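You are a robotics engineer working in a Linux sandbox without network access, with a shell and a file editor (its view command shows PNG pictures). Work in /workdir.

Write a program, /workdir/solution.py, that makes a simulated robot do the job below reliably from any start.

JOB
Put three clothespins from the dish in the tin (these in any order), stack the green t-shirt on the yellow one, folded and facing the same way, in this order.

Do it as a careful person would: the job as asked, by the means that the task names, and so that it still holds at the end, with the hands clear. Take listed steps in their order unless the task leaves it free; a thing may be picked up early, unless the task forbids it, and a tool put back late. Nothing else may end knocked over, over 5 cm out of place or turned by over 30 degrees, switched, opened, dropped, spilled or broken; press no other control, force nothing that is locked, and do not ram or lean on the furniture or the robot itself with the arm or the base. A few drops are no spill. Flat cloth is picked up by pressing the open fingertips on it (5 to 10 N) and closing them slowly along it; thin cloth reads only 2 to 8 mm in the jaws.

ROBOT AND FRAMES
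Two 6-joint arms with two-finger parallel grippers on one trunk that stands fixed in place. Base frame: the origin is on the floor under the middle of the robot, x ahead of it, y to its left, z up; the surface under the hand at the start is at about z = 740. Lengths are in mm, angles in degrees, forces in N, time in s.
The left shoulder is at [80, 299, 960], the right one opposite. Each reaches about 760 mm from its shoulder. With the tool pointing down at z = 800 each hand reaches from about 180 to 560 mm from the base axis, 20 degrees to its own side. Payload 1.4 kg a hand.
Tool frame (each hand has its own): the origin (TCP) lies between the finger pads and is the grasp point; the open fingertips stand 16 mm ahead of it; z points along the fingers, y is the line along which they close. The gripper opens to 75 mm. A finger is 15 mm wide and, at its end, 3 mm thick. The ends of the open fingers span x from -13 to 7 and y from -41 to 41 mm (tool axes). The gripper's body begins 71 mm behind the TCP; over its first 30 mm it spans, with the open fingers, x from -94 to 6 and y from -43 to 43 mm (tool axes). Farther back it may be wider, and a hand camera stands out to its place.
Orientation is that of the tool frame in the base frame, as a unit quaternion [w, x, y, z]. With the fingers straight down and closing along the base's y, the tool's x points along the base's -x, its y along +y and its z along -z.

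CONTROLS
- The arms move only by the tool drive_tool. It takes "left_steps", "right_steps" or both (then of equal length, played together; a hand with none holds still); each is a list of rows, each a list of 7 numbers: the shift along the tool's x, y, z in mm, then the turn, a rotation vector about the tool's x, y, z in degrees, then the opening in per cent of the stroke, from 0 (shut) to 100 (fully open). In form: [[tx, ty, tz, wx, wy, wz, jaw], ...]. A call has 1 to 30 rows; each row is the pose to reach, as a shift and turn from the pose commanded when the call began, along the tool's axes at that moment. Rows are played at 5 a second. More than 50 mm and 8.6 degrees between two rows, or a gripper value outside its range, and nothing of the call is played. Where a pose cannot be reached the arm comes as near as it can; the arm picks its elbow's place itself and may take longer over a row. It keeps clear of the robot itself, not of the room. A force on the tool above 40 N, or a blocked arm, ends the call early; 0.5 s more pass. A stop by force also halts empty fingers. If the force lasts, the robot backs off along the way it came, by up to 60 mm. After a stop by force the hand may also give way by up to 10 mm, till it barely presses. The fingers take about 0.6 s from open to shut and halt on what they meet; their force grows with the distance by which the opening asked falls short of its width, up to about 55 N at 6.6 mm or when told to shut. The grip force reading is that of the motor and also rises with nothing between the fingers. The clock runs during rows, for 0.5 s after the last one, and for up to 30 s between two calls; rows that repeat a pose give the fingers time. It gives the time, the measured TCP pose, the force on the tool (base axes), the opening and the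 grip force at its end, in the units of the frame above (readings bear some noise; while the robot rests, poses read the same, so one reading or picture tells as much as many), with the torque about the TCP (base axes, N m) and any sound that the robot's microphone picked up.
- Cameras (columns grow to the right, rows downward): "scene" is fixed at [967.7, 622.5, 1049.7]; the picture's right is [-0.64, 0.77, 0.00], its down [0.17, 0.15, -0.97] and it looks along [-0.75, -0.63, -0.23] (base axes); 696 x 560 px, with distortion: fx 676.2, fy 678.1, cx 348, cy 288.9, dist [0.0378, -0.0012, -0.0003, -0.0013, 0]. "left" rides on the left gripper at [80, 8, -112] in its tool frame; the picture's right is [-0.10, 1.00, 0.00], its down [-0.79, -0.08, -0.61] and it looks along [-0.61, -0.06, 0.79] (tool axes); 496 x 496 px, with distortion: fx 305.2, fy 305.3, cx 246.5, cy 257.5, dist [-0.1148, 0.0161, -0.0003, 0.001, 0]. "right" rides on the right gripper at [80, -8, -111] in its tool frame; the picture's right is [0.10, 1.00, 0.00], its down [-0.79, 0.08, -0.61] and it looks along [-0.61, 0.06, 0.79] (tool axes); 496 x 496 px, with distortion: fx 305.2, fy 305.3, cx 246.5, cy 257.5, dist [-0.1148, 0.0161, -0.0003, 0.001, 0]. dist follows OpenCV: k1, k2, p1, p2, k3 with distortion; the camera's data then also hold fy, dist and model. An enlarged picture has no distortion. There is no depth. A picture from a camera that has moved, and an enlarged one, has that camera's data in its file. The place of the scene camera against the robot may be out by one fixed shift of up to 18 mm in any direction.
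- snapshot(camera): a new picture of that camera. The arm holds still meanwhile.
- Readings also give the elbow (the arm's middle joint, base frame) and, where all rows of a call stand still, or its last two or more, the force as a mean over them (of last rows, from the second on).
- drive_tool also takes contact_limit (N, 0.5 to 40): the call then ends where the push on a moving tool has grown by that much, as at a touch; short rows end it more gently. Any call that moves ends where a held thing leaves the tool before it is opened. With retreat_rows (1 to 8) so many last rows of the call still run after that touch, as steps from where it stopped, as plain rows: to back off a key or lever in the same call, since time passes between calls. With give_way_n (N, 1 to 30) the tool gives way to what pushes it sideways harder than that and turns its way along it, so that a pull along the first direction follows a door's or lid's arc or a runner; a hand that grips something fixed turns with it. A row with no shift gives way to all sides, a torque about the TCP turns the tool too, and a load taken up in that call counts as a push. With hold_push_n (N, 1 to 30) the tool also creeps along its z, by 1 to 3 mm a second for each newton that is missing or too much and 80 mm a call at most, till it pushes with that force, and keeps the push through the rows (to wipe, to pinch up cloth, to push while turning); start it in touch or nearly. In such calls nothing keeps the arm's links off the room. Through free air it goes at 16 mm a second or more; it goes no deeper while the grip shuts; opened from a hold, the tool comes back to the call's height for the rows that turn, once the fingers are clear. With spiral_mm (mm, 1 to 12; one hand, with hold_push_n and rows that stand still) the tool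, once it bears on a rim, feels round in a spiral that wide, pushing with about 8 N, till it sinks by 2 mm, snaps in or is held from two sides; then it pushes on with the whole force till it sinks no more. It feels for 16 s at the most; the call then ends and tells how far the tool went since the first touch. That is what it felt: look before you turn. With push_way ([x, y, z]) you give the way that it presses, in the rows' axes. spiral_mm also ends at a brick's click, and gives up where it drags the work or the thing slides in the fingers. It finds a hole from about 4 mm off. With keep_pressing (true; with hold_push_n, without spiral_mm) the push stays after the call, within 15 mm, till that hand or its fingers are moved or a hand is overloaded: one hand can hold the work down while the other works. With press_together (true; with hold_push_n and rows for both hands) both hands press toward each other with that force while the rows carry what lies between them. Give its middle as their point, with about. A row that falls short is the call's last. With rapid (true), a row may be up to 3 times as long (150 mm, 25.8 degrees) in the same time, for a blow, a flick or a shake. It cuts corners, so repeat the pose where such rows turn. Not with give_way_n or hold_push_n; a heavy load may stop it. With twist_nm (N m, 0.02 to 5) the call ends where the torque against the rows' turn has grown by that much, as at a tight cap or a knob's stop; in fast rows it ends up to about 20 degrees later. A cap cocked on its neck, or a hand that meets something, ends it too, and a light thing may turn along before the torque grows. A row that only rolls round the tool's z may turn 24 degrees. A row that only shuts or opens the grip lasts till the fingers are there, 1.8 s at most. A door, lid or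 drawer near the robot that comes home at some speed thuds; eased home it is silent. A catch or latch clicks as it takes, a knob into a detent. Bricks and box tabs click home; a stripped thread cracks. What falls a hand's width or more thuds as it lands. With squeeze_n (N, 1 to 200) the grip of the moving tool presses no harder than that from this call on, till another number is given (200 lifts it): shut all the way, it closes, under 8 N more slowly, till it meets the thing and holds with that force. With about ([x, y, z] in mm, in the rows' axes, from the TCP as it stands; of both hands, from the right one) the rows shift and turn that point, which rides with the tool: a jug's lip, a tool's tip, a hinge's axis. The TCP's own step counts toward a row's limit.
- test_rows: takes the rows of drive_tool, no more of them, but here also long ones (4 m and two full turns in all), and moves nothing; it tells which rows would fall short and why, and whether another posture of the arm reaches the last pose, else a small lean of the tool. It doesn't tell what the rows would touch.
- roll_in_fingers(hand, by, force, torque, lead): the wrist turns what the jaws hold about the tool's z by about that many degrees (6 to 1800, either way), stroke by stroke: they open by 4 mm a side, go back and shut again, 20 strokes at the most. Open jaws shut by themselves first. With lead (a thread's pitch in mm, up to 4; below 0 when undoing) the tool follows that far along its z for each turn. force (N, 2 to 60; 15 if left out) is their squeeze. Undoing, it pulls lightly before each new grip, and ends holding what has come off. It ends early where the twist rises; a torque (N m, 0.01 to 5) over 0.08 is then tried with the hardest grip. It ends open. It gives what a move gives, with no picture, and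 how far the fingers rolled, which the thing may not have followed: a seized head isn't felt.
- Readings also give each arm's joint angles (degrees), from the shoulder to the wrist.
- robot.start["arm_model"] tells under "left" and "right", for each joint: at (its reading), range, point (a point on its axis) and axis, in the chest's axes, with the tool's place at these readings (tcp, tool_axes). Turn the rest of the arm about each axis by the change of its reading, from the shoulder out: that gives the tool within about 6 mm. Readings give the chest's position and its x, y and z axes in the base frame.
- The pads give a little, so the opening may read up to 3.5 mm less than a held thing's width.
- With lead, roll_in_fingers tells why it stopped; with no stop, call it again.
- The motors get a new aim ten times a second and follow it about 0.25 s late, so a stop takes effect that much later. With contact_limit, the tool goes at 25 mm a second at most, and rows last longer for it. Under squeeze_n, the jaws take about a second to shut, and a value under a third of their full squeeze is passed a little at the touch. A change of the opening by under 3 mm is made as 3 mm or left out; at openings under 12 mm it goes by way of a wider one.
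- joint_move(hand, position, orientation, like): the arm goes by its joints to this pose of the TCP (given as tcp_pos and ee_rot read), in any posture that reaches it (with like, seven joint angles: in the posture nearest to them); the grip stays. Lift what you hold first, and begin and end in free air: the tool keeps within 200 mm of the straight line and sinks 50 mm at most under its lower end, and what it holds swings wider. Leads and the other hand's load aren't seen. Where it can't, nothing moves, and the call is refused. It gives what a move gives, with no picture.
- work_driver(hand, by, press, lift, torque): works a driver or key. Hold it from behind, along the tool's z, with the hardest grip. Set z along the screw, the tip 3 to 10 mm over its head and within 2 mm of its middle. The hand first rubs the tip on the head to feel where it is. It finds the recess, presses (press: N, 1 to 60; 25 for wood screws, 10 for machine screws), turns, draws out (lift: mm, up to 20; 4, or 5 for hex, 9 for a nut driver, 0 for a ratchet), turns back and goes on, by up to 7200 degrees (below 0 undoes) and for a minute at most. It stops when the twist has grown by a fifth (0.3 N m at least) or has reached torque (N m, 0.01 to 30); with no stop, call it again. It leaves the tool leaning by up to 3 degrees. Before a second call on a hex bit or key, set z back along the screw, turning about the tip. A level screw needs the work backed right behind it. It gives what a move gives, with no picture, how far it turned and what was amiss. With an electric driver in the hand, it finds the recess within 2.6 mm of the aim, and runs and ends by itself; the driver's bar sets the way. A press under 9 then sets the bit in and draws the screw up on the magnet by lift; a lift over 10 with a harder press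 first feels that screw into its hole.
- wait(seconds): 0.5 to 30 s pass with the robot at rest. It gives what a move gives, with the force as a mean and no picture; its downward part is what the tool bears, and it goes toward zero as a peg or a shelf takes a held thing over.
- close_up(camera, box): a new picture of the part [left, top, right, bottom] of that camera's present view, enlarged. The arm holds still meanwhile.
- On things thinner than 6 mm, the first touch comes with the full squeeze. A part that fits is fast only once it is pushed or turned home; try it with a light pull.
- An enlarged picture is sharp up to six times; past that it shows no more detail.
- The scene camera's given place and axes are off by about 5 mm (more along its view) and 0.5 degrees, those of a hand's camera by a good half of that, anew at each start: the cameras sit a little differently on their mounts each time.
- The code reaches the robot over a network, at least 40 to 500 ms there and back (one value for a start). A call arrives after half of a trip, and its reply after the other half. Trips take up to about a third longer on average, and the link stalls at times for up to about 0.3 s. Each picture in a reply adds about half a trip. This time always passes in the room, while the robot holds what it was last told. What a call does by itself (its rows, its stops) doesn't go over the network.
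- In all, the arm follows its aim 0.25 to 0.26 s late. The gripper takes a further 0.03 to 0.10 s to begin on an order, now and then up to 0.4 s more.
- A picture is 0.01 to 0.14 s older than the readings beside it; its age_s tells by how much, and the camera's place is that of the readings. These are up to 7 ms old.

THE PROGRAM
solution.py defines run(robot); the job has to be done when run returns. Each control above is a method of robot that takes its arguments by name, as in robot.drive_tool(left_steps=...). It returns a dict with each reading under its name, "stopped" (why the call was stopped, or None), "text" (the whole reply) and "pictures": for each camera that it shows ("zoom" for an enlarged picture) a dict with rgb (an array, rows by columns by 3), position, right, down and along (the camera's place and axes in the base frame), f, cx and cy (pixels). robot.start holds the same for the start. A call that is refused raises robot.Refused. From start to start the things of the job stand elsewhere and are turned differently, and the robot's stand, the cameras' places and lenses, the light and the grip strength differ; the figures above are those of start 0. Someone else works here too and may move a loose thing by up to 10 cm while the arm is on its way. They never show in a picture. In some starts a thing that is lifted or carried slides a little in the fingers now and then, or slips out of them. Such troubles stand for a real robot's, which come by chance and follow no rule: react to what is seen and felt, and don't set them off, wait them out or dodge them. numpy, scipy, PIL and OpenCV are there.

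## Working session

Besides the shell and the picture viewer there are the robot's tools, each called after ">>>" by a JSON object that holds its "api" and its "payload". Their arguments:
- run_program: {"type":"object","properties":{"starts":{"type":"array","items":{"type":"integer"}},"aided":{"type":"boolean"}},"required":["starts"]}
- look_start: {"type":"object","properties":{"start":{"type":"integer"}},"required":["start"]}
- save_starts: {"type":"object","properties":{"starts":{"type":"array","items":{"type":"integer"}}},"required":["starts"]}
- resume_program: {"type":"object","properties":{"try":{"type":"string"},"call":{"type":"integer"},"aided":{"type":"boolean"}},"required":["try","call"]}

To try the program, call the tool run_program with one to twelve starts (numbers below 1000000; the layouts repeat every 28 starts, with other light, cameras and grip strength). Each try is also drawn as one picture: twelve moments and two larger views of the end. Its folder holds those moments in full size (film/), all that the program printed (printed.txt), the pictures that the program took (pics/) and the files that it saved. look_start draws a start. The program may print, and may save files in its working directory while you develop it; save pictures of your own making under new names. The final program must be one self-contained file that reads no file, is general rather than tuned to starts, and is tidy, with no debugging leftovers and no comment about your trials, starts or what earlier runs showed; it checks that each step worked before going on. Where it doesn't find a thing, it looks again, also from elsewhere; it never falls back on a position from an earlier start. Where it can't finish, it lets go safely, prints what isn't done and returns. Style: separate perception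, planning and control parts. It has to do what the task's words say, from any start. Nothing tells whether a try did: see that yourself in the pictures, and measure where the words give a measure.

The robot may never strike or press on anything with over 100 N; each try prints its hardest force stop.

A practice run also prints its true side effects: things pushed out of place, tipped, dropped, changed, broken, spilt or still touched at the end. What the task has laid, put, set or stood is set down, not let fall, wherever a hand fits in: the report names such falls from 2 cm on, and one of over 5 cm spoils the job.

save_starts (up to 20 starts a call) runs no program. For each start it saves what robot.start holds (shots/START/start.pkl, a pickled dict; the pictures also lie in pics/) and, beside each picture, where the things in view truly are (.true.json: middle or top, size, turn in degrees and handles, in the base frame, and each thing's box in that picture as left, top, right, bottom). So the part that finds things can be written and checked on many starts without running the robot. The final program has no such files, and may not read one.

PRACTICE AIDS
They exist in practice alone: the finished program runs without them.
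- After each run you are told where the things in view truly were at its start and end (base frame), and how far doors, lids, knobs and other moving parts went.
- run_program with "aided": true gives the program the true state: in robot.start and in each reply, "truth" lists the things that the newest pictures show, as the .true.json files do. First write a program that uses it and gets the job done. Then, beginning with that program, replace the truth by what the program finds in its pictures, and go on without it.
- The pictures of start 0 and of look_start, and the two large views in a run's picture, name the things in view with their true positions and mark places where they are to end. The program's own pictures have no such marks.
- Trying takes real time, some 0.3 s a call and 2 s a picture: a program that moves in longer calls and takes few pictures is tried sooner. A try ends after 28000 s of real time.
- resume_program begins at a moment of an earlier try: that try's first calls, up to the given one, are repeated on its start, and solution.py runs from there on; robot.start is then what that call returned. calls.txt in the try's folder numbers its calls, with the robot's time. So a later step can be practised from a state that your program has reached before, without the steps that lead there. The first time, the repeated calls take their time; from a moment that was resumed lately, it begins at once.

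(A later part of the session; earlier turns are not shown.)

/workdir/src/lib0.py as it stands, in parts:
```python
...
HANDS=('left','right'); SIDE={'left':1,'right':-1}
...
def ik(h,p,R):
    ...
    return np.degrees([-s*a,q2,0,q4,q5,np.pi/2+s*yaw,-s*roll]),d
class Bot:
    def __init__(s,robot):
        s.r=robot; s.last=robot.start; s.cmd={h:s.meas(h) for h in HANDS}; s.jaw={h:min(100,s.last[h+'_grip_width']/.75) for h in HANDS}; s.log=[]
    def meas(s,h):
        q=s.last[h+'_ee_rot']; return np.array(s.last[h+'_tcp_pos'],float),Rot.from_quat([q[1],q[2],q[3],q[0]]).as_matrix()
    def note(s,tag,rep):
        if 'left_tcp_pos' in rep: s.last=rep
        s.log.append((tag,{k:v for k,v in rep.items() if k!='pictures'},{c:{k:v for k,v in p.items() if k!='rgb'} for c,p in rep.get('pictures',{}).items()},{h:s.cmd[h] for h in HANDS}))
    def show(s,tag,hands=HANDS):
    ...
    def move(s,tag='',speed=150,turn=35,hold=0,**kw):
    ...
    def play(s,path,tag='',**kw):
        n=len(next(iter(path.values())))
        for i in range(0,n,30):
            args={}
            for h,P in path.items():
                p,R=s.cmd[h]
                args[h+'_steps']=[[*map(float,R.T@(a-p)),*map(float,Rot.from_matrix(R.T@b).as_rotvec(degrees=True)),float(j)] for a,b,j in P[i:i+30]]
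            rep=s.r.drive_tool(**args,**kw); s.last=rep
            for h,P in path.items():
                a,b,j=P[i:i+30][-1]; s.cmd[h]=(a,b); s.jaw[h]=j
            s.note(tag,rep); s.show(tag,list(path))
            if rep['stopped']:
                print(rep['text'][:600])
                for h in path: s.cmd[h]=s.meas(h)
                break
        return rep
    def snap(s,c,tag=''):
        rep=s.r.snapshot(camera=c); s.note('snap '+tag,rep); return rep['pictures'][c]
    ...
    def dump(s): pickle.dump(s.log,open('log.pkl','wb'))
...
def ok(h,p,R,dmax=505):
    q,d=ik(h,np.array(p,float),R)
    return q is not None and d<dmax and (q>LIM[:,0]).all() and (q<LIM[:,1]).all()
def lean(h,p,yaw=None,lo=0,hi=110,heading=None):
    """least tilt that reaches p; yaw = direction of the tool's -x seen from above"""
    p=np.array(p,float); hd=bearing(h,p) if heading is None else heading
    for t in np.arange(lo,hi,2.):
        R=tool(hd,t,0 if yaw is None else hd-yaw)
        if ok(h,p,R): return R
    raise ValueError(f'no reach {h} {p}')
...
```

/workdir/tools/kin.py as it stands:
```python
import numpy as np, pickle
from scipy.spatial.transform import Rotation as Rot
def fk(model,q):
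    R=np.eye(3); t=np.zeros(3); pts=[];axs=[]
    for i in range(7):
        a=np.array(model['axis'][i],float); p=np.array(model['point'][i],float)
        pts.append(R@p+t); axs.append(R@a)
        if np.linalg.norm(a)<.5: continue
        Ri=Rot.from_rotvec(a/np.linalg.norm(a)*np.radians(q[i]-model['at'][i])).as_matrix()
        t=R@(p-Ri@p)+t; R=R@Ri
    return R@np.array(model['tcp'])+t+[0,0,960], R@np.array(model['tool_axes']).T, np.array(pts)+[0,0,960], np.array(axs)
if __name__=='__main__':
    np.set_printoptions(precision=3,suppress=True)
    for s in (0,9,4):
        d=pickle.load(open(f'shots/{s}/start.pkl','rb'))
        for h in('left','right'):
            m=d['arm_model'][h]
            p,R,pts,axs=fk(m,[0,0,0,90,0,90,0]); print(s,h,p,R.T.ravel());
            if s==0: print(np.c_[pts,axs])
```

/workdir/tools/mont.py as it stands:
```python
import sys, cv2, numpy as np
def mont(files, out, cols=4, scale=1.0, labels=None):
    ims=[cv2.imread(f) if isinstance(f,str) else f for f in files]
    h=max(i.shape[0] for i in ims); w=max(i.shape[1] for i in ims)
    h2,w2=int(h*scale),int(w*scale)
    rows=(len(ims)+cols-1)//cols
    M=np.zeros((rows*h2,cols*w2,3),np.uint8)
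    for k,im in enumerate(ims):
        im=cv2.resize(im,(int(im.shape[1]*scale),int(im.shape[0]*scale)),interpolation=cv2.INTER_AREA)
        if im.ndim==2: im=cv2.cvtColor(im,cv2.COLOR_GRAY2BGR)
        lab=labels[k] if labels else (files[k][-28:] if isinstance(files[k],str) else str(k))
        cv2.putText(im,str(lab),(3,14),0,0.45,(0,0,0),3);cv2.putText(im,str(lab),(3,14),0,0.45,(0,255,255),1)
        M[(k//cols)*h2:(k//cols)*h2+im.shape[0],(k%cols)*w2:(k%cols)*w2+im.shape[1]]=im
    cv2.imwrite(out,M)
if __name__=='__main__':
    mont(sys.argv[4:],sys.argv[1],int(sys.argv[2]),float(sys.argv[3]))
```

```bash
cd /workdir; grep -h "stop=[^N]" runs/004_start20/printed.txt | cut -c1-200; grep -h "^z7[45]" runs/004_start{1,12,20}/printed.txt | cut -c1-120; R=runs/004_start6/pics; python3 tools/mont.py v/a.jpg 5 0.75 $(ls $R/*_left.png | tail -n +2) $(ls $R/*_right.png | tail -n +2)
```

```text
z730 t=38.6 real=9766 left p[398.7 358.8 754.2] err[-1.3 -0.2 24.2] rot[-0.3  0.9 -0.2] F[3.1, 0.1, 16.7] w37.8 g0.0 stop=stopped in row 3 (left hand): the force on the tool passed its limit at 42 N (
touch t=42.7 real=9769 left p[396.3 358.4 755.8] err[-3.7 -0.6 25.8] rot[-0.2  0.6 -0.2] F[-0.6, 0.1, 0.4] w38.1 g0.0 stop=stopped in row 3 (left hand): the force on the tool changed by as much as was
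z755 t=30.9 real=9761 left p[399.2 394.3 756.9] err[-0.8  1.3  1.9] rot[ 0.2  0.2 -0.1] F[-1.1, 0.0, 3.7] w38.1 g0.1 sto
z750 t=32.1 real=9762 left p[399.3 394.3 755.9] err[-0.7  1.3  5.9] rot[ 0.3  0.5 -0.1] F[-2.2, -1.9, 12.9] w37.7 g0.1 s
z745 t=33.3 real=9763 left p[398.8 394.4 754.8] err[-1.2  1.4  9.8] rot[ 0.3  0.5 -0.1] F[-0.6, -1.2, 20.1] w37.7 g0.1 s
z740 t=34.4 real=9764 left p[396.5 394.2 753.1] err[-3.5  1.2 13.1] rot[ 0.5  1.1 -0. ] F[3.6, -2.0, 26.3] w37.7 g0.0 st
z755 t=32.1 real=9759 left p[398.5 543.4 756.7] err[-1.5  0.4  1.7] rot[0.  0.2 0.2] F[-0.2, -0.5, 4.3] w37.8 g0.1 stop=
z750 t=33.3 real=9759 left p[398.4 543.  756.1] err[-1.6  0.   6.1] rot[-0.1  0.3  0.1] F[-2.6, -1.9, 9.9] w37.8 g0.1 st
z745 t=34.5 real=9760 left p[398.2 543.1 755. ] err[-1.8  0.1 10. ] rot[-0.2  0.6  0.1] F[0.6, -0.1, 18.7] w37.8 g0.1 st
z740 t=35.7 real=9762 left p[398.1 542.8 754. ] err[-1.9 -0.2 14. ] rot[-0.3  0.7  0.1] F[0.2, 0.1, 24.8] w37.8 g0.1 sto
z755 t=32.6 real=9759 left p[399.8 359.9 755.7] err[-0.2  0.9  0.7] rot[-0.2 -0.  -0. ] F[-0.2, 1.0, 1.0] w38.1 g0.0 sto
z750 t=33.9 real=9760 left p[399.5 359.4 754.6] err[-0.5  0.4  4.6] rot[-0.2  0.1 -0.1] F[-2.3, 0.1, 9.7] w37.8 g0.1 sto
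z745 t=35.1 real=9762 left p[399.  358.7 753.5] err[-1.  -0.3  8.5] rot[-0.2  0.2 -0.2] F[2.4, 1.2, 21.2] w37.8 g0.1 sto
z740 t=36.3 real=9764 left p[396.7 358.9 752.3] err[-3.3 -0.1 12.3] rot[-0.3  0.9 -0.2] F[0.9, 0.1, 26.7] w37.8 g0.0 sto
```

View /workdir/v/a.jpg

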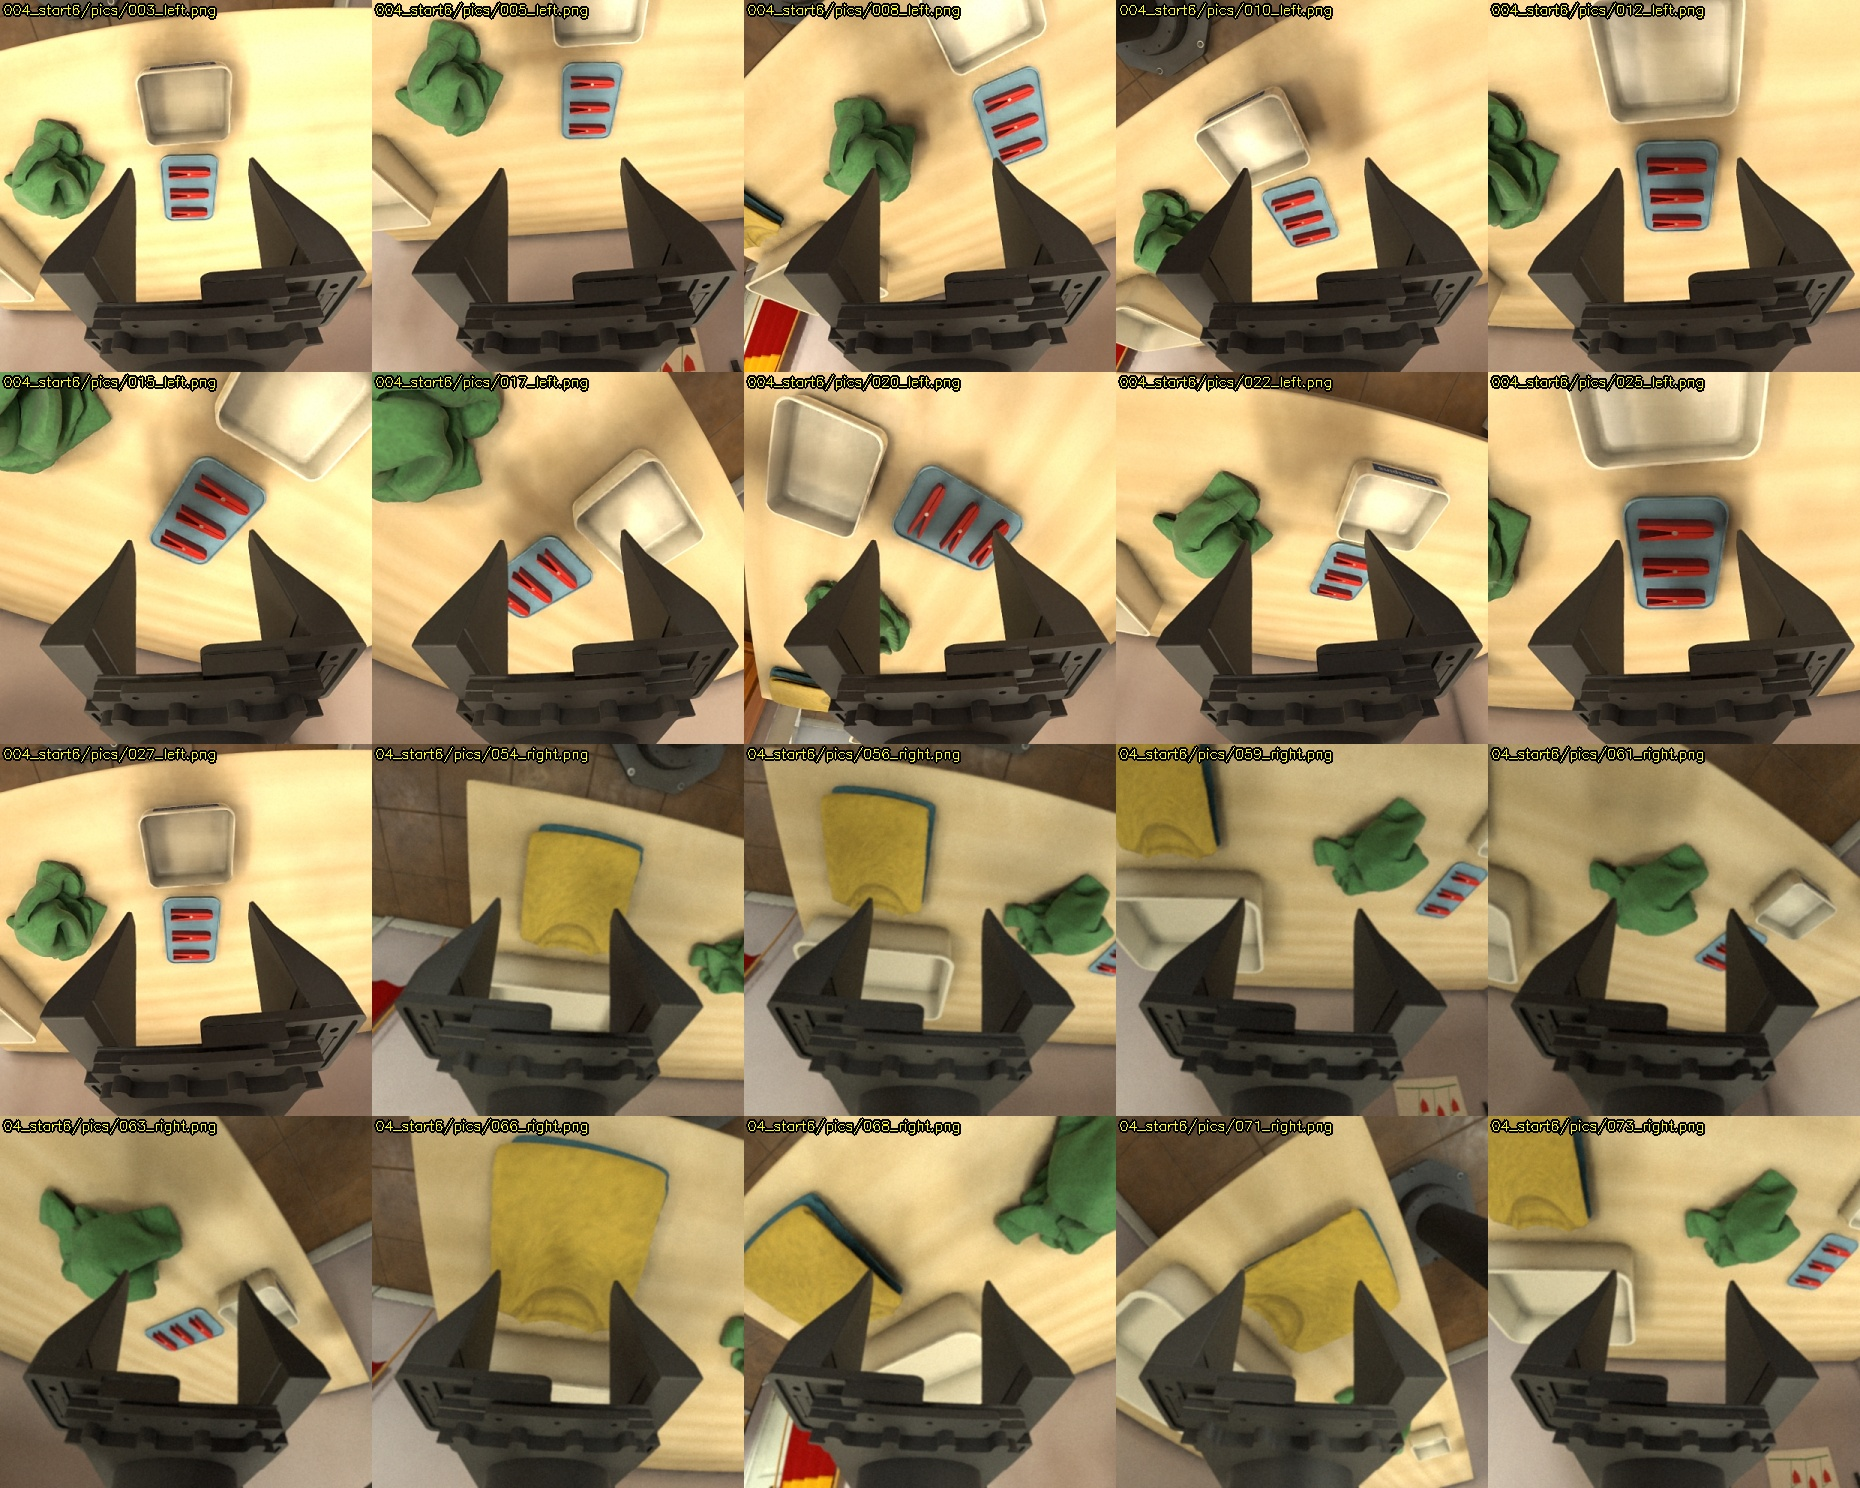

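```bash
cd /workdir; cat > tools/ba.py <<'EOF'
import sys,glob,json,pickle,numpy as np,cv2,itertools
sys.path.insert(0,'tools')
from kin import fk
from scipy.spatial.transform import Rotation as Rot
from scipy.optimize import least_squares
np.set_printoptions(precision=2,suppress=True,linewidth=170)
def load(run):
    log=pickle.load(open(run+'/log.pkl','rb')); S=[l for l in log if l[0].startswith('snap')]
    F=[f for f in sorted(glob.glob(run+'/pics/*.png')) if '/000_' not in f]
    V=[]
    for l,f in zip(S,F):
        h=list(l[2])[0]; c=l[2][h]; assert h in f
        q=l[1][h+'_ee_rot']
        V.append(dict(h=h,im=cv2.imread(f),c=c,p=np.array(l[1][h+'_tcp_pos']),R=Rot.from_quat([*q[1:],q[0]]).as_matrix(),q=np.array(l[1][h+'_joint angles']),Rc=np.c_[c['right'],c['down'],c['along']],pos=np.array(c['position'])))
    return V,log
def und(v,uv):
    c=v['c']; K=np.array([[c['f'],0,c['cx']],[0,c['fy'],c['cy']],[0,0,1]])
    x=cv2.undistortPoints(np.float64(uv).reshape(-1,1,2),K,np.array(c['dist'])).reshape(-1,2); return np.c_[x,np.ones(len(x))]
def matches(V):
    sift=cv2.SIFT_create(contrastThreshold=0.012)
    for h in('left','right'):
        g=np.max([cv2.cvtColor(v['im'],cv2.COLOR_BGR2GRAY) for v in V if v['h']==h],0)
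        m=cv2.erode((g>110).astype(np.uint8),np.ones((13,13))); m[330:]=0
        for v in V:
            if v['h']==h:
                k,d=sift.detectAndCompute(cv2.cvtColor(v['im'],cv2.COLOR_BGR2GRAY),m)
                v['x']=und(v,[p.pt for p in k]); d=np.sqrt(d/d.sum(1,keepdims=True)); v['d']=d
    M=[]
    for i,j in itertools.combinations(range(len(V)),2):
        a,b=V[i],V[j]
        mm=[m for m,n in cv2.BFMatcher().knnMatch(a['d'],b['d'],k=2) if m.distance<.72*n.distance]
        if len(mm)<8 or np.linalg.norm(a['pos']-b['pos'])<20: continue
        M.append((i,j,a['x'][[m.queryIdx for m in mm]],b['x'][[m.trainIdx for m in mm]]))
    return M
def epi(P,M):
    out=[]
    for i,j,a,b in M:
        ra=a@P[i][1].T; rb=b@P[j][1].T; t=P[j][0]-P[i][0]; t=t/np.linalg.norm(t)
        na=np.cross(t,ra); nb=np.cross(t,rb)
        out.append(305*(na*rb).sum(1)/np.sqrt((na**2).sum(1)+(nb**2).sum(1)))
    return np.concatenate(out)
def rv(x): return Rot.from_rotvec(x,degrees=True).as_matrix()
if __name__=='__main__':
  for run in sys.argv[1:]:
    V,log=load(run); M=matches(V); print(run,len(M),sum(len(m[2]) for m in M))
    def const(x):
        P=[]
        for v in V:
            o=x[:6] if v['h']=='left' else x[6:12]; E=v['R']@rv(o[:3])@v['R'].T
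            P.append((v['p']+E@(v['pos']-v['p'])+v['R']@o[3:],E@v['Rc']))
        return P
    def solve(model,x,prior):
        for sc in(8,3,1,.6):
            def f(x):
                e=epi(model(x),M); return np.r_[np.sign(e)*sc*np.sqrt(np.log1p((e/sc)**2)),prior(x)]
            x=least_squares(f,x,max_nfev=15).x
        e=np.abs(epi(model(x),M)); print('  med %.2f  frac<1 %.2f'%(np.median(e),(e<1).mean())); return x
    x=solve(const,np.zeros(12),lambda x:x/np.tile([5,5,5,3,3,3],2)); print('  const',x)
    def free(y):
        P=[]
        for k,v in enumerate(V):
            o=y[:3] if v['h']=='left' else y[3:6]; E=v['R']@rv(y[6+6*k:9+6*k])@v['R'].T
            P.append((v['p']+E@(v['pos']-v['p'])+v['R']@o+y[9+6*k:12+6*k],E@v['Rc']))
        return P
    y0=np.r_[x[3:6],x[9:12],np.concatenate([np.r_[x[:3] if v['h']=='left' else x[6:9],0,0,0] for v in V])]
    y=solve(free,y0,lambda y:(y-y0)/np.r_[[3]*6,np.tile([3,3,3,2,2,2],len(V))])
    print(y[:6])
    for k,v in enumerate(V): print('  ',v['h'],v['q'].round(),y[6+6*k:12+6*k],sum(len(m[2]) for m in M if k in m[:2]))
EOF
time python3 tools/ba.py runs/004_start6 runs/004_start1
```

```text
Traceback (most recent call last):
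  File "/workdir/tools/ba.py", line 45, in <module>
    V,log=load(run); M=matches(V); print(run,len(M),sum(len(m[2]) for m in M))
          ~~~~^^^^^
  File "/workdir/tools/ba.py", line 13, in load
    q=l[1][h+'_ee_rot']
      ~~~~^^^^^^^^^^^^^
KeyError: 'left_ee_rot'

real	0m1.056s
user	0m1.033s
sys	0m0.165s
```

```bash
cd /workdir; python3 - <<'EOF'
import pickle
log=pickle.load(open('runs/004_start6/log.pkl','rb'))
print({k:v for k,v in log[2][1].items() if k!='truth'})
EOF
python3 - <<'EOF'
import re
s=open('/workdir/tools/ba.py').read()
s=s.replace("S=[l for l in log if l[0].startswith('snap')]","S=[(l[0],log[k-1][1],l[2]) for k,l in enumerate(log) if l[0].startswith('snap')]")
open('/workdir/tools/ba.py','w').write(s)
EOF
time python3 tools/ba.py runs/004_start6 runs/004_start1
```

```text
{'stopped': None, 'text': 'taken', 'taken': ''}
runs/004_start6 76 1359
  med 1.62  frac<1 0.39
  const [-1.07 -1.81 -0.04  3.77 -6.65 -1.27  2.58 -0.26 -5.13  1.5   1.86 -3.35]
  med 1.11  frac<1 0.48
[-2.23 -8.41 -0.78  1.22 -0.57 -4.52]
   left [-8. 17.  0. 81. 82. 90. -8.] [-1.72 -3.49 -1.42 -0.76 -0.18 -0.93] 187
   left [ 2. 20.  0. 62. 84. 90.  2.] [-1.76 -3.12 -1.14 -0.57  0.24  1.24] 297
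   left [ 10.  27.   0.  66.  83.  90. -14.] [-2.87 -2.61 -1.69  2.88  1.01  0.7 ] 185
   left [-19.  19.   0.  89.  72.  90. -38.] [-3.12 -2.44 -1.63 -0.51  0.85  0.46] 132
   left [-6. 36.  0. 75. 69. 90. -7.] [-2.74 -2.4  -1.53  4.52 -1.62  3.34] 185
   left [-1. 33.  0. 75. 62. 89. 28.] [ -4.29  -8.34  -4.3   -1.98 -14.08  -4.71] 151
   left [ 3. 27.  0. 89. 64. 90. 53.] [ 3.99  0.07  0.35  0.47 14.12  3.83] 181
   left [ -6.  46.   0.  54.  80.  90. -66.] [ 7.24  5.24 -3.04 -0.25 -1.14 -0.18] 53
   left [ 11.  -1.   0. 112.  60.  89.  26.] [-0.61 -3.7  -0.74  0.79  0.17 -0.33] 144
   left [-6. 48.  0. 67. 65. 90. -6.] [ -3.52 -12.66   0.29  -5.39   0.79  -2.86] 92
   left [-8. 17.  0. 81. 82. 90. -8.] [-1.56 -3.31 -1.26 -0.25  0.08 -0.88] 218
   right [-6. 10.  0. 90. 80. 90. -6.] [ 1.97  1.22 -3.67 -0.32 -1.31 -1.02] 55
   right [18.  9.  0. 81. 84. 90. 18.] [ 2.79 -0.03 -3.49 -0.16  0.65  0.13] 140
   right [31. 24.  0. 57. 83. 89. 31.] [ 3.22 -0.71 -3.34 -0.06  0.51 -0.48] 105
   right [49. 41.  0. 44. 83. 89. 29.] [ 4.06 -1.21 -2.9   0.7   0.24  2.63] 141
   right [54. 50.  0. 39. 77. 90. 15.] [ 4.41 -1.04 -2.76  0.39  0.21 -1.5 ] 149
   right [-0. 27.  0. 90. 63. 90. -0.] [ 2.19  2.   -4.57  1.53  0.26  2.42] 52
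   right [24. 22.  0. 86. 62. 89. 64.] [ 2.88 -1.89 -3.54  0.08  0.75  0.82] 107
   right [-10.  23.   0.  84.  73.  90. -60.] [ 2.58 -0.26 -5.13  0.    0.   -0.  ] 0
   right [30. 24.  0. 58. 83. 89. 31.] [ 2.92 -1.17 -3.47 -1.11 -1.55 -2.69] 144
runs/004_start1 112 2462
  med 2.42  frac<1 0.31
  const [ 3.19  3.15 -1.32  1.96  8.72 -1.07 -0.9  -3.11 -2.76  6.07 -1.09 -5.38]
  med 0.80  frac<1 0.55
[ 1.5   2.95 -0.92  3.7   1.98 -4.17]
   left [12. 13.  0. 86. 81. 90. 11.] [ 3.18  2.3  -1.09  0.98 -1.98  0.24] 356
   left [18. 20.  0. 61. 85. 90. 18.] [ 1.76  4.12 -1.19  3.72 -1.    2.02] 402
   left [26. 31.  0. 60. 85. 90.  1.] [ 2.76  1.97 -1.39 -3.46  2.35 -0.36] 294
   left [  0.  10.   0. 101.  69.  90. -20.] [ 4.67  0.29 -1.18  0.29 -0.65 -1.37] 167
   left [ 9. 31.  0. 83. 66. 90.  9.] [ 3.53  1.51 -1.34 -0.63 -0.82  0.09] 317
   left [13. 31.  0. 78. 61. 89. 43.] [ 1.42  2.66 -1.84 -1.24  0.17 -0.44] 302
   left [20. 28.  0. 88. 64. 90. 70.] [ 0.61  2.44 -2.07  0.64  0.42  0.54] 268
   left [  8.  40.   0.  64.  76.  90. -51.] [ 3.02  4.5  -5.11  0.91 -0.35 -0.11] 31
   left [ 31.   4.   0. 107.  59.  89.  46.] [-0.15  3.11 -1.39 -1.32 -0.46  0.71] 197
   left [ 9. 44.  0. 74. 62. 90.  9.] [ 4.49  0.59 -1.02 -0.3  -0.29 -1.43] 158
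   left [11. 13.  0. 86. 81. 90. 11.] [ 3.41  2.28 -1.22  0.56  0.49  0.41] 271
   right [-6. 10.  0. 89. 81. 90. -6.] [ 0.68 -3.44 -2.62 -0.07  0.45 -0.83] 182
   right [17.  9.  0. 80. 84. 90. 17.] [-0.87 -3.46 -2.98  0.43 -0.84  0.48] 266
   right [30. 24.  0. 56. 84. 89. 30.] [-1.96 -3.71 -3.38 -1.69 -1.   -0.74] 368
   right [49. 41.  0. 44. 84. 90. 29.] [-1.75 -3.7  -3.5  -0.38  1.24 -0.69] 401
   right [54. 50.  0. 39. 77. 90. 15.] [-0.79 -4.25 -3.48  0.34  2.02 -0.87] 295
   right [-0. 26.  0. 91. 63. 90.  0.] [ 0.42 -3.39 -2.47  0.34 -0.19 -0.4 ] 69
   right [24. 22.  0. 86. 62. 89. 64.] [-2.74 -1.19 -3.11  0.13  0.55  0.58] 265
   right [-10.  23.   0.  84.  73.  90. -60.] [ 2.07 -2.42 -3.46  0.38  0.02  0.11] 19
   right [30. 24.  0. 56. 84. 89. 30.] [-1.65 -3.07 -3.01  0.38 -0.11  2.06] 296
real	2m22.214s
user	2m48.047s
sys	0m1.068s
```

```bash
cd /workdir; cat > tools/ba2.py <<'EOF'
import sys; sys.path.insert(0,'tools')
from ba import *
def rrect(w,h,r,n=8):
    return np.array([[sx*(w/2-r)+r*np.cos(a),sy*(h/2-r)+r*np.sin(a)] for k,(sx,sy) in enumerate([(1,1),(-1,1),(-1,-1),(1,-1)]) for a in np.linspace(k*np.pi/2,(k+1)*np.pi/2,n)])
D=np.array([[np.cos(a),np.sin(a)] for a in np.arange(24)*np.pi/12])
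for run in sys.argv[1:]:
    V,log=load(run); s=int(run.split('start')[1]); am=pickle.load(open(f'shots/{s}/start.pkl','rb'))['arm_model']
    dish=[t for l in log for t in l[1].get('truth',[]) if t['name']=='dish'][0]
    o=rrect(110,170,16)@rv([0,0,dish['yaw']])[:2,:2].T+dish['centre'][:2]
    K=np.r_[np.c_[o,np.full(len(o),748)],np.c_[o,np.full(len(o),742)]]
    for h in('left','right'):
        g=np.max([cv2.cvtColor(v['im'],cv2.COLOR_BGR2GRAY) for v in V if v['h']==h],0); bad=cv2.dilate((g<110).astype(np.uint8),np.ones((7,7))); bad[:3]=bad[-3:]=1; bad[:,:3]=bad[:,-3:]=1
        W=[]
        for v in V:
            if v['h']!=h: continue
            im=cv2.resize(v['im'],None,fx=3,fy=3,interpolation=cv2.INTER_CUBIC).astype(float)
            m=((im[...,0]>im[...,2]*.98)&(im[...,0]>45)).astype(np.uint8); m[cv2.resize(bad,None,fx=3,fy=3,interpolation=0)>0]=0
            n,lab,st,ce=cv2.connectedComponentsWithStats(m)
            X=(np.array(dish['centre'])-v['pos'])@v['Rc']; u=(X[:2]/X[2]*305+[247,257])*3
            ks=[k for k in range(1,n) if st[k,4]>2000 and np.linalg.norm(ce[k]-u)<200]
            if not ks: continue
            k=max(ks,key=lambda k:st[k,4]); c=max(cv2.findContours((lab==k).astype(np.uint8),0,1)[0],key=len)[:,0]
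            uv=(c+.5)/3-.5; x=und(v,uv)[:,:2]; S=x@D.T; j=S.argmax(0)
            good=cv2.dilate(bad,np.ones((5,5)))[uv[j,1].round().astype(int),uv[j,0].round().astype(int)]==0
            if good.sum()>=22: v['sup']=S.max(0); v['good']=good; W.append(v)
        if len(W)<5: continue
        def res(P,grow):
            out=[]
            for v,(pos,Rc) in zip(W,P):
                X=(K-pos)@Rc; out.append((((X[:,:2]/X[:,2:])@D.T).max(0)-v['sup'])[v['good']]*305+grow)
            return np.concatenate(out)
        def jo(x,about_tcp=False):
            P=[]
            for v in W:
                p0,R0,_,_=fk(am[h],v['q']); p1,R1,_,_=fk(am[h],v['q']+np.r_[x[:2],0,x[2:6]])
                E=R1@R0.T; p=v['p']+(0 if about_tcp else p1-p0); R=E@v['R']
                P.append((p+E@(v['pos']-v['p'])+R@x[6:9],R@rv(x[9:12])@v['R'].T@v['Rc'])); v['dp']=p1-p0
            return P
        for name,ab in(('joint',False),('tcp',True)):
            r=least_squares(lambda x:np.r_[res(jo(x,ab),x[12]),x[:12]/([5]*6+[3]*3+[.3]*3)],np.zeros(13),loss='soft_l1')
            print(run,h,len(W),name,'rms %.2f'%np.sqrt(np.mean(r.fun[:-12]**2)),r.x)
            if not ab: jo(r.x); print('      dp',np.array([v['dp'] for v in W]).mean(0),np.array([v['dp'] for v in W]).std(0))
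EOF
time python3 tools/ba2.py runs/004_start*
```

```text
runs/004_start20 left 6 joint rms 0.59 [ 0.03  0.25 -1.16  1.31  0.36  3.77 -1.89  2.75  2.64 -0.18 -0.77 -0.05 -1.37]
      dp [-1.12 -1.3   3.56] [1.44 0.44 0.25]
runs/004_start20 left 6 tcp rms 0.66 [-0.37  0.14  0.14  0.14  0.6   3.66 -2.28 -0.23 -1.57 -0.07 -0.57 -0.   -1.34]
runs/004_start6 left 8 joint rms 0.80 [ 0.33 -0.45  1.2  -1.48  0.71  0.62  5.35 -3.19 -1.7  -0.09 -1.31  0.05 -1.98]
      dp [ 1.39 -0.38 -2.47] [0.47 0.33 0.51]
runs/004_start6 left 8 tcp rms 0.82 [ 0.13 -0.38 -0.38 -0.38  0.41  0.41  2.96 -4.68  0.8  -0.43 -0.87  0.03 -2.11]
real	0m10.900s
user	0m8.176s
sys	0m3.573s
```

```bash
cd /workdir; python3 - <<'EOF'
s=open('src/lib0.py').read()
s=s.replace("class Bot:","import builtins\n_LOG=open('log.txt','w')\ndef print(*a): builtins.print(*a,file=_LOG,flush=True)\nclass Bot:")
s+='''
def shirt(b):
    for l in b.log[::-1]:
        for t in l[1].get('truth',[]):
            if t['name']=='green t-shirt': return t
    return [t for t in b.r.start['truth'] if t['name']=='green t-shirt'][0]
def glide(b,tag,speed=200,hold=0,rapid=False,**goals):
    """straight line with the tilt raised wherever the arm needs it"""
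    n=2
    for h,g in goals.items():
        p,R=b.cmd[h]; n=max(n,int(np.ceil(np.linalg.norm(g[0]-p)/speed*5)),int(np.ceil(np.degrees(Rot.from_matrix(R.T@g[1]).magnitude())/6.5)))
    path={}
    for h,g in goals.items():
        p,R=b.cmd[h]; w=Rot.from_matrix(R.T@g[1]).as_rotvec(); P=[]
        for k in range(1,n+1):
            a=p+(g[0]-p)*k/n; Q=R@Rot.from_rotvec(w*k/n).as_matrix()
            if not ok(h,a,Q,512): print('NOT OK',tag,h,k,n,a,ik(h,a,Q))
            P.append((a,Q,g[2] if len(g)>2 else b.jaw[h]))
        path[h]=P+[P[-1]]*hold
    return b.play(path,tag,**({'rapid':True} if rapid else {}))
'''
s=s.replace("            if rep['stopped']:\n","            if any('out of reach' in k for k in rep): print(tag,'REACH',[v for k,v in rep.items() if 'out of reach' in k]); rep['stopped']='reach'\n            if rep['stopped']:\n").replace("print(rep['text'][:600])","pass")
open('src/lib0.py','w').write(s)
EOF
cat > exp/e3.py <<'EOF'
OTHER={'left':'right','right':'left'}
def run(robot):
    b=Bot(robot)
    try: go(b)
    finally: b.dump()
def go(b):
    g=shirt(b); y0=g['centre'][1]; mode=(2,3) if g['lies_open']!=0.2 else (0,1)
    A=np.array
    def at(h,p,lo=0,jaw=None): return (A(p,float),lean(h,p,None,lo))+(() if jaw is None else (jaw,))
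    def park(h): return at(h,[330,330*SIDE[h],1000],50,100)
    glide(b,'park',left=park('left'))
    c=A(g['centre']); c[2]=g['top_z']-50
    glide(b,'over',right=at('right',c+[0,0,110],20,80)); glide(b,'down',right=at('right',c,20))
    b.move('close',right=(None,None,0),hold=1)
    hold='right'
    def high(h,z): return at(h,[400,y0*.5-10*SIDE[h],z],80)
    glide(b,'lift',right=at('right',[440,y0*.5,1050],50)); glide(b,'lift',right=high('right',1280),hold=3)
    todo=list(mode)
    for it in range(2):
        b.snap('scene'); b.snap(OTHER[hold]); g=shirt(b); print(g)
        K=A(g['own_corners']); k=min(todo,key=lambda k:K[k][2]); todo.remove(k); c=K[k]+[0,0,12]; h=OTHER[hold]
        R=lean(h,c,None,70 if c[2]>870 else 45); 
        glide(b,'pre',**{h:(c-110*R[:,2],R,100)},hold=1); b.snap(h); g=shirt(b); c=A(g['own_corners'])[k]+[0,0,12]
        glide(b,'in',speed=120,**{h:(c+8*R[:,2],R,100)})
        b.move('close',**{h:(None,None,0)},hold=1); b.snap(h); print(shirt(b))
        if it==0:
            b.move('open',**{hold:(None,None,100)},hold=1)
            p,R=b.cmd[hold]; glide(b,'back',**{hold:(p-80*R[:,2]+[0,0,-20],R)})
            glide(b,'swap',**{hold:park(hold),h:high(h,1350)},hold=4); hold=h
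    Z=1230
    def wide(d,x,z,t): return {h:at(h,[x,y0*.5+SIDE[h]*d/2,z],t) for h in HANDS}
    glide(b,'level',**wide(260,430,Z,70)); d=260
    while d<640:
        d+=20; glide(b,f'd{d}',hold=1,**wide(d,430,Z,70))
        gap=b.meas('left')[0][1]-b.meas('right')[0][1]; f=b.last['right_wrist_force'][1]-b.last['left_wrist_force'][1]
        print('gap',d,gap,f)
        if d-gap>7: break
    d-=20; b.snap('scene'); print(shirt(b))
    glide(b,'out',**wide(d,700,1180,75),hold=2); glide(b,'dn',**wide(d,690,1050,70)); b.snap('scene')
    glide(b,'lay',**wide(d,330,810,20)); b.snap('scene')
    b.move('open',left=(None,None,100),right=(None,None,100),hold=1)
    glide(b,'up',**{h:at(h,[340,y0*.5+SIDE[h]*170,1020]) for h in HANDS})
    b.snap('left'); b.snap('right'); b.snap('scene'); print(shirt(b))
EOF
cat src/lib0.py exp/e3.py > solution.py
```

```text
(no output)
```

>>> {"api": "run_program", "payload": {"starts": [1,2,18,25], "aided": true}}

```text
start 1: the program ran to its end; ended at 60 s after 43 calls; force stops 0; side effects: none; picture: runs/005_start1/film.png
truly, at the start (base frame, mm): clothespin middle [612.0, 227.0, 752.0], turned -111.0 degrees; wash tin top [368.0, 233.0, 744.0], turned -76.0 degrees; clothespin middle [563.0, 245.0, 752.0], turned -111.0 degrees; clothespin middle [515.0, 264.0, 752.0], turned -111.0 degrees; green t-shirt middle [487.0, -29.0, 772.0], its own corners (two of the hem, then the upper outer ends) [[566.0, -25.0, 741.0], [494.0, -34.0, 741.0], [438.0, 69.0, 741.0], [542.0, -106.0, 741.0]], the middle of its top edge [403.0, -7.0, 745.0], 21% lying open; tin middle [368.0, 233.0, 762.0], turned -76.0 degrees; dish middle [563.0, 245.0, 744.0], turned -111.0 degrees; folded yellow t-shirt middle [429.0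, -352.0, 771.0], turned -85.0 degrees; folded blue t-shirt middle [430.0, -346.0, 750.0], turned -88.0 degrees
truly, at the end (base frame, mm): clothespin middle [612.0, 227.0, 752.0], turned -111.0 degrees; wash tin top [368.0, 233.0, 744.0], turned -76.0 degrees; clothespin middle [563.0, 245.0, 752.0], turned -111.0 degrees; clothespin middle [515.0, 264.0, 752.0], turned -111.0 degrees; green t-shirt middle [376.0, -95.0, 761.0], its own corners (two of the hem, then the upper outer ends) [[393.0, -140.0, 756.0], [345.0, -196.0, 741.0], [332.0, -242.0, 751.0], [357.0, 151.0, 761.0]], the middle of its top edge [364.0, -73.0, 742.0], 32% lying open; tin middle [368.0, 233.0, 762.0], turned -76.0 degrees; folded yellow t-shirt middle [429.0, -352.0, 771.0], turned -85.0 degrees; folded blue t-shirt middle [430.0, -346.0, 750.0], turned -88.0 degrees; dish middle [563.0, 245.0, 744.0], turned -111.0 degrees

start 2: the program ran to its end; ended at 61 s after 36 calls; force stops 0; side effects: none; picture: runs/005_start2/film.png
truly, at the start (base frame, mm): clothespin middle [611.0, 236.0, 752.0], turned -110.0 degrees; wash tin top [376.0, 273.0, 744.0], turned -86.0 degrees; clothespin middle [562.0, 254.0, 752.0], turned -110.0 degrees; clothespin middle [513.0, 271.0, 752.0], turned -110.0 degrees; green t-shirt middle [493.0, -11.0, 772.0], its own corners (two of the hem, then the upper outer ends) [[414.0, -16.0, 741.0], [486.0, -7.0, 741.0], [542.0, -109.0, 741.0], [438.0, 66.0, 741.0]], the middle of its top edge [577.0, -33.0, 745.0], 20% lying open; tin middle [376.0, 273.0, 762.0], turned -86.0 degrees; dish middle [562.0, 254.0, 744.0], turned -110.0 degrees; folded yellow t-shirt middle [442.0, -362.0, 771.0], turned -90.0 degrees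; folded blue t-shirt middle [441.0, -359.0, 750.0], turned -92.0 degrees
truly, at the end (base frame, mm): clothespin middle [611.0, 236.0, 752.0], turned -110.0 degrees; wash tin top [376.0, 273.0, 744.0], turned -86.0 degrees; clothespin middle [562.0, 254.0, 752.0], turned -110.0 degrees; clothespin middle [513.0, 271.0, 752.0], turned -110.0 degrees; green t-shirt middle [421.0, 55.0, 760.0], its own corners (two of the hem, then the upper outer ends) [[352.0, -146.0, 745.0], [481.0, -123.0, 743.0], [596.0, 132.0, 742.0], [295.0, 140.0, 741.0]], the middle of its top edge [438.0, 95.0, 742.0], 40% lying open; tin middle [376.0, 273.0, 762.0], turned -86.0 degrees; folded yellow t-shirt middle [442.0, -362.0, 771.0], turned -90.0 degrees; folded blue t-shirt middle [441.0, -359.0, 750.0], turned -92.0 degrees; dish middle [562.0, 254.0, 744.0], turned -110.0 degrees

start 18: the program ran to its end; ended at 56 s after 37 calls; force stops 0; side effects: none; picture: runs/005_start18/film.png
truly, at the start (base frame, mm): clothespin middle [561.0, 374.0, 752.0], turned -81.0 degrees; wash tin top [371.0, 334.0, 744.0], turned -78.0 degrees; clothespin middle [612.0, 381.0, 752.0], turned -81.0 degrees; clothespin middle [509.0, 366.0, 752.0], turned -81.0 degrees; green t-shirt middle [490.0, 93.0, 775.0], its own corners (two of the hem, then the upper outer ends) [[497.0, 137.0, 741.0], [517.0, 87.0, 742.0], [499.0, -23.0, 741.0], [432.0, 132.0, 741.0]], the middle of its top edge [489.0, 63.0, 797.0], 18% lying open; tin middle [371.0, 334.0, 762.0], turned -78.0 degrees; dish middle [561.0, 374.0, 744.0], turned -81.0 degrees; folded yellow t-shirt middle [433.0, -295.0, 771.0], turned -89.0 degrees; folded blue t-shirt middle [432.0, -292.0,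 750.0], turned -91.0 degrees
truly, at the end (base frame, mm): clothespin middle [561.0, 374.0, 752.0], turned -81.0 degrees; wash tin top [371.0, 334.0, 744.0], turned -78.0 degrees; clothespin middle [612.0, 381.0, 752.0], turned -81.0 degrees; clothespin middle [509.0, 366.0, 752.0], turned -81.0 degrees; green t-shirt middle [387.0, 64.0, 758.0], its own corners (two of the hem, then the upper outer ends) [[325.0, 254.0, 742.0], [534.0, 54.0, 752.0], [343.0, -112.0, 741.0], [315.0, 180.0, 765.0]], the middle of its top edge [365.0, -36.0, 770.0], 32% lying open; tin middle [371.0, 334.0, 762.0], turned -78.0 degrees; folded yellow t-shirt middle [433.0, -295.0, 771.0], turned -89.0 degrees; folded blue t-shirt middle [432.0, -292.0, 750.0], turned -91.0 degrees; dish middle [561.0, 374.0, 744.0], turned -81.0 degrees

start 25: the program ran to its end; ended at 75 s after 54 calls; force stops 0; side effects: none; picture: runs/005_start25/film.png
truly, at the start (base frame, mm): clothespin middle [597.0, 246.0, 752.0], turned -97.0 degrees; wash tin top [384.0, 299.0, 744.0], turned -90.0 degrees; clothespin middle [545.0, 252.0, 752.0], turned -97.0 degrees; clothespin middle [493.0, 258.0, 752.0], turned -97.0 degrees; green t-shirt middle [487.0, -29.0, 772.0], its own corners (two of the hem, then the upper outer ends) [[566.0, -25.0, 741.0], [494.0, -34.0, 741.0], [438.0, 69.0, 741.0], [542.0, -106.0, 741.0]], the middle of its top edge [403.0, -7.0, 745.0], 21% lying open; tin middle [384.0, 299.0, 762.0], turned -90.0 degrees; dish middle [545.0, 252.0, 744.0], turned -97.0 degrees; folded yellow t-shirt middle [429.0, -360.0, 771.0], turned -89.0 degrees; folded blue t-shirt middle [427.0, -356.0, 750.0], turned -91.0 degrees
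truly, at the end (base frame, mm): clothespin middle [597.0, 246.0, 752.0], turned -97.0 degrees; wash tin top [384.0, 299.0, 744.0], turned -90.0 degrees; clothespin middle [545.0, 252.0, 752.0], turned -97.0 degrees; clothespin middle [493.0, 258.0, 752.0], turned -97.0 degrees; green t-shirt middle [513.0, -330.0, 807.0], its own corners (two of the hem, then the upper outer ends) [[576.0, -336.0, 742.0], [654.0, -406.0, 746.0], [658.0, -278.0, 784.0], [321.0, -326.0, 793.0]], the middle of its top edge [515.0, -340.0, 787.0], 34% lying open; tin middle [384.0, 299.0, 762.0], turned -90.0 degrees; folded yellow t-shirt middle [429.0, -360.0, 771.0], turned -89.0 degrees; folded blue t-shirt middle [427.0, -356.0, 750.0], turned -91.0 degrees; dish middle [545.0, 252.0, 744.0], turned -97.0 degrees
```

```bash
cd /workdir; for r in runs/005*; do echo $r; grep -h "NOT OK\|REACH\|^gap\|^close\|stop=[^N]" $r/log.txt | cut -c1-150; tail -1 $r/log.txt; done
```

```text
runs/005_start1
close t=11.0 real=275 right p[486.  -27.7 799.4] err[-1.   1.3 -1.6] rot[-0. -0.  0.] F[0.6, 0.4, -0.5] w6.8 g28.1 stop=None
close t=20.9 real=378 left p[ 492.2   56.5 1111.6] err[-0.3  1.2  0.3] rot[-0.1  0.3  0.1] F[-0.7, 1.5, -0.4] w0.3 g51.7 stop=None
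close t=36.7 real=485 right p[435.  -48.8 873.2] err[-3.2 -0.1 -0.1] rot[-0.1  0.2 -0.2] F[0.5, 0.4, 0.1] w4.4 g9.6 stop=None
gap 280 278.5 -1.6
gap 300 297.8 1.9000000000000001
gap 320 319.4 1.2
gap 340 336.4 0.0
gap 360 356.4 1.3
gap 380 374.6 3.8
gap 400 394.29999999999995 3.2
gap 420 412.6 2.5
{'name': 'green t-shirt', 'centre': [376.0, -95.0, 761.0], 'corners': [[426.0, -235.0, 747.0], [384.0, 145.0, 754.0], [338.0, 156.0, 752.0], [327.0, -254.0, 757.0]], 'top_z': 839.0, 'own_corners': [[393.0, -140.0, 756.0], [345.0, -196.0, 741.0], [332.0, -242.0, 751.0], [357.0, 151.0, 761.0]], 'lies_open': 0.32, 'neck': [364.0, -73.0, 742.0]}
runs/005_start18
close t=8.2 real=249 right p[489.3  93.6 806.3] err[-0.7  0.6 -0.7] rot[-0.1  0.1  0. ] F[-0.5, 0.6, 0.2] w6.7 g36.9 stop=None
close t=23.2 real=381 left p[ 372.6   83.1 1043.6] err[ 0.4  0.4 -0.7] rot[ 0.2  0.1 -0. ] F[0.5, -0.5, -0.1] w6.3 g6.7 stop=None
close t=40.2 real=529 right p[ 439.8    6.  1054.3] err[-0.1  0.3 -1. ] rot[ 0.   0.2 -0. ] F[-0.1, -0.3, -0.2] w7.4 g11.9 stop=None
gap 280 275.70000000000005 4.6
gap 300 292.5 4.800000000000001
{'name': 'green t-shirt', 'centre': [387.0, 64.0, 758.0], 'corners': [[339.0, -112.0, 748.0], [408.0, -133.0, 748.0], [389.0, 233.0, 747.0], [294.0, 244.0, 753.0]], 'top_z': 805.0, 'own_corners': [[325.0, 254.0, 742.0], [534.0, 54.0, 752.0], [343.0, -112.0, 741.0], [315.0, 180.0, 765.0]], 'lies_open': 0.32, 'neck': [365.0, -36.0, 770.0]}
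runs/005_start2
close t=8.8 real=245 right p[489.1 -12.5 798.5] err[-3.9 -1.5 -2.5] rot[ 0.  -0.2 -0.2] F[2.5, 1.4, -0.5] w7.2 g26.7 stop=None
close t=23.1 real=381 left p[ 401.4   -3.9 1103.9] err[-0.2 -0.9 -1.4] rot[ 0.  -0.1  0.3] F[0.1, 0.5, -0.1] w32.8 g51.1 stop=None
close t=40.0 real=521 right p[ 524.1   -2.4 1133.9] err[-0.2  0.6 -2.4] rot[ 0.1  0.1 -0.3] F[0.2, 0.2, 0.4] w32.0 g50.5 stop=None
gap 280 240.7 34.3
{'name': 'green t-shirt', 'centre': [421.0, 55.0, 760.0], 'corners': [[352.0, -146.0, 745.0], [481.0, -123.0, 743.0], [594.0, 169.0, 749.0], [290.0, 161.0, 744.0]], 'top_z': 823.0, 'own_corners': [[352.0, -146.0, 745.0], [481.0, -123.0, 743.0], [596.0, 132.0, 742.0], [295.0, 140.0, 741.0]], 'lies_open': 0.4, 'neck': [438.0, 95.0, 742.0]}
runs/005_start25
close t=11.0 real=277 right p[485.9 -28.9 800.9] err[-1.1  0.1 -0.1] rot[ 0.1  0.  -0.2] F[0.5, 0.6, -0.6] w6.3 g26.8 stop=None
close t=21.8 real=367 left p[ 411.4   53.3 1035.2] err[-0.7  0.6 -1.1] rot[ 0.1  0.2 -0. ] F[-0.9, 0.5, -0.6] w0.0 g39.6 stop=None
close t=37.7 real=468 right p[448.5 -90.6 751.1] err[4.5 2.7 3.8] rot[ 1.2 -1.1  0. ] F[0.0, -0.1, 2.6] w6.7 g27.3 stop=None
gap 280 280.8 1.6999999999999997
gap 300 298.7 0.6000000000000001
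gap 320 318.70000000000005 2.7
gap 340 340.0 2.8
gap 360 358.70000000000005 1.7999999999999998
gap 380 379.5 1.1
gap 400 398.9 -0.30000000000000004
gap 420 419.8 1.7
gap 440 439.6 -1.5
gap 460 459.6 2.0
gap 480 478.9 0.8
gap 500 498.4 1.4000000000000001
gap 520 519.1 1.0
gap 540 539.8 0.6000000000000001
gap 560 558.8 1.8
gap 580 578.8 0.3
gap 600 599.0 -0.2999999999999998
gap 620 618.4 0.8
gap 640 638.4 1.1
{'name': 'green t-shirt', 'centre': [513.0, -330.0, 807.0], 'corners': [[305.0, -339.0, 788.0], [625.0, -456.0, 802.0], [657.0, -241.0, 816.0], [314.0, -286.0, 797.0]], 'top_z': 869.0, 'own_corners': [[576.0, -336.0, 742.0], [654.0, -406.0, 746.0], [658.0, -278.0, 784.0], [321.0, -326.0, 793.0]], 'lies_open': 0.34, 'neck': [515.0, -340.0, 787.0]}
```

```bash
cd /workdir; python3 tools/mont.py v/a.jpg 6 0.46 $(for s in 1 2 18 25; do ls runs/005_start$s/pics/*scene.png | tail -n +2; done); python3 tools/mont.py v/b.jpg 6 0.66 $(for s in 1 2 18 25; do ls runs/005_start$s/pics/*[tl][e]*t.png runs/005_start$s/pics/*right.png | sort | tail -n +3 | head -6; done); cut -c1-60 runs/005_start18/log.txt | awk '{print $1,$2,$3}' | tr '\n' ';'
```

```text
park t=2.3 real=218;over t=4.7 real=220;down t=6.0 real=226;close t=8.2 real=249;lift t=10.3 real=271;lift t=12.7 real=290;{'name': 'green t-shirt',;pre t=15.4 real=314;in t=17.3 real=330;close t=23.2 real=381;{'name': 'green t-shirt',;open t=24.8 real=404;back t=25.9 real=415;swap t=29.6 real=441;swap t=29.6 real=441;{'name': 'green t-shirt',;pre t=32.5 real=462;in t=34.3 real=475;close t=40.2 real=529;{'name': 'green t-shirt',;level t=42.1 real=551;level t=42.1 real=551;d280 t=43.3 real=564;d280 t=43.3 real=564;gap 280 275.70000000000005;d300 t=44.6 real=577;d300 t=44.6 real=577;gap 300 292.5;{'name': 'green t-shirt',;out t=47.3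 real=606;out t=47.3 real=606;dn t=48.8 real=620;dn t=48.8 real=620;lay t=51.9 real=648;lay t=51.9 real=648;open t=53.5 real=664;open t=53.5 real=664;up t=55.5 real=668;up t=55.5 real=668;{'name': 'green t-shirt',;
```

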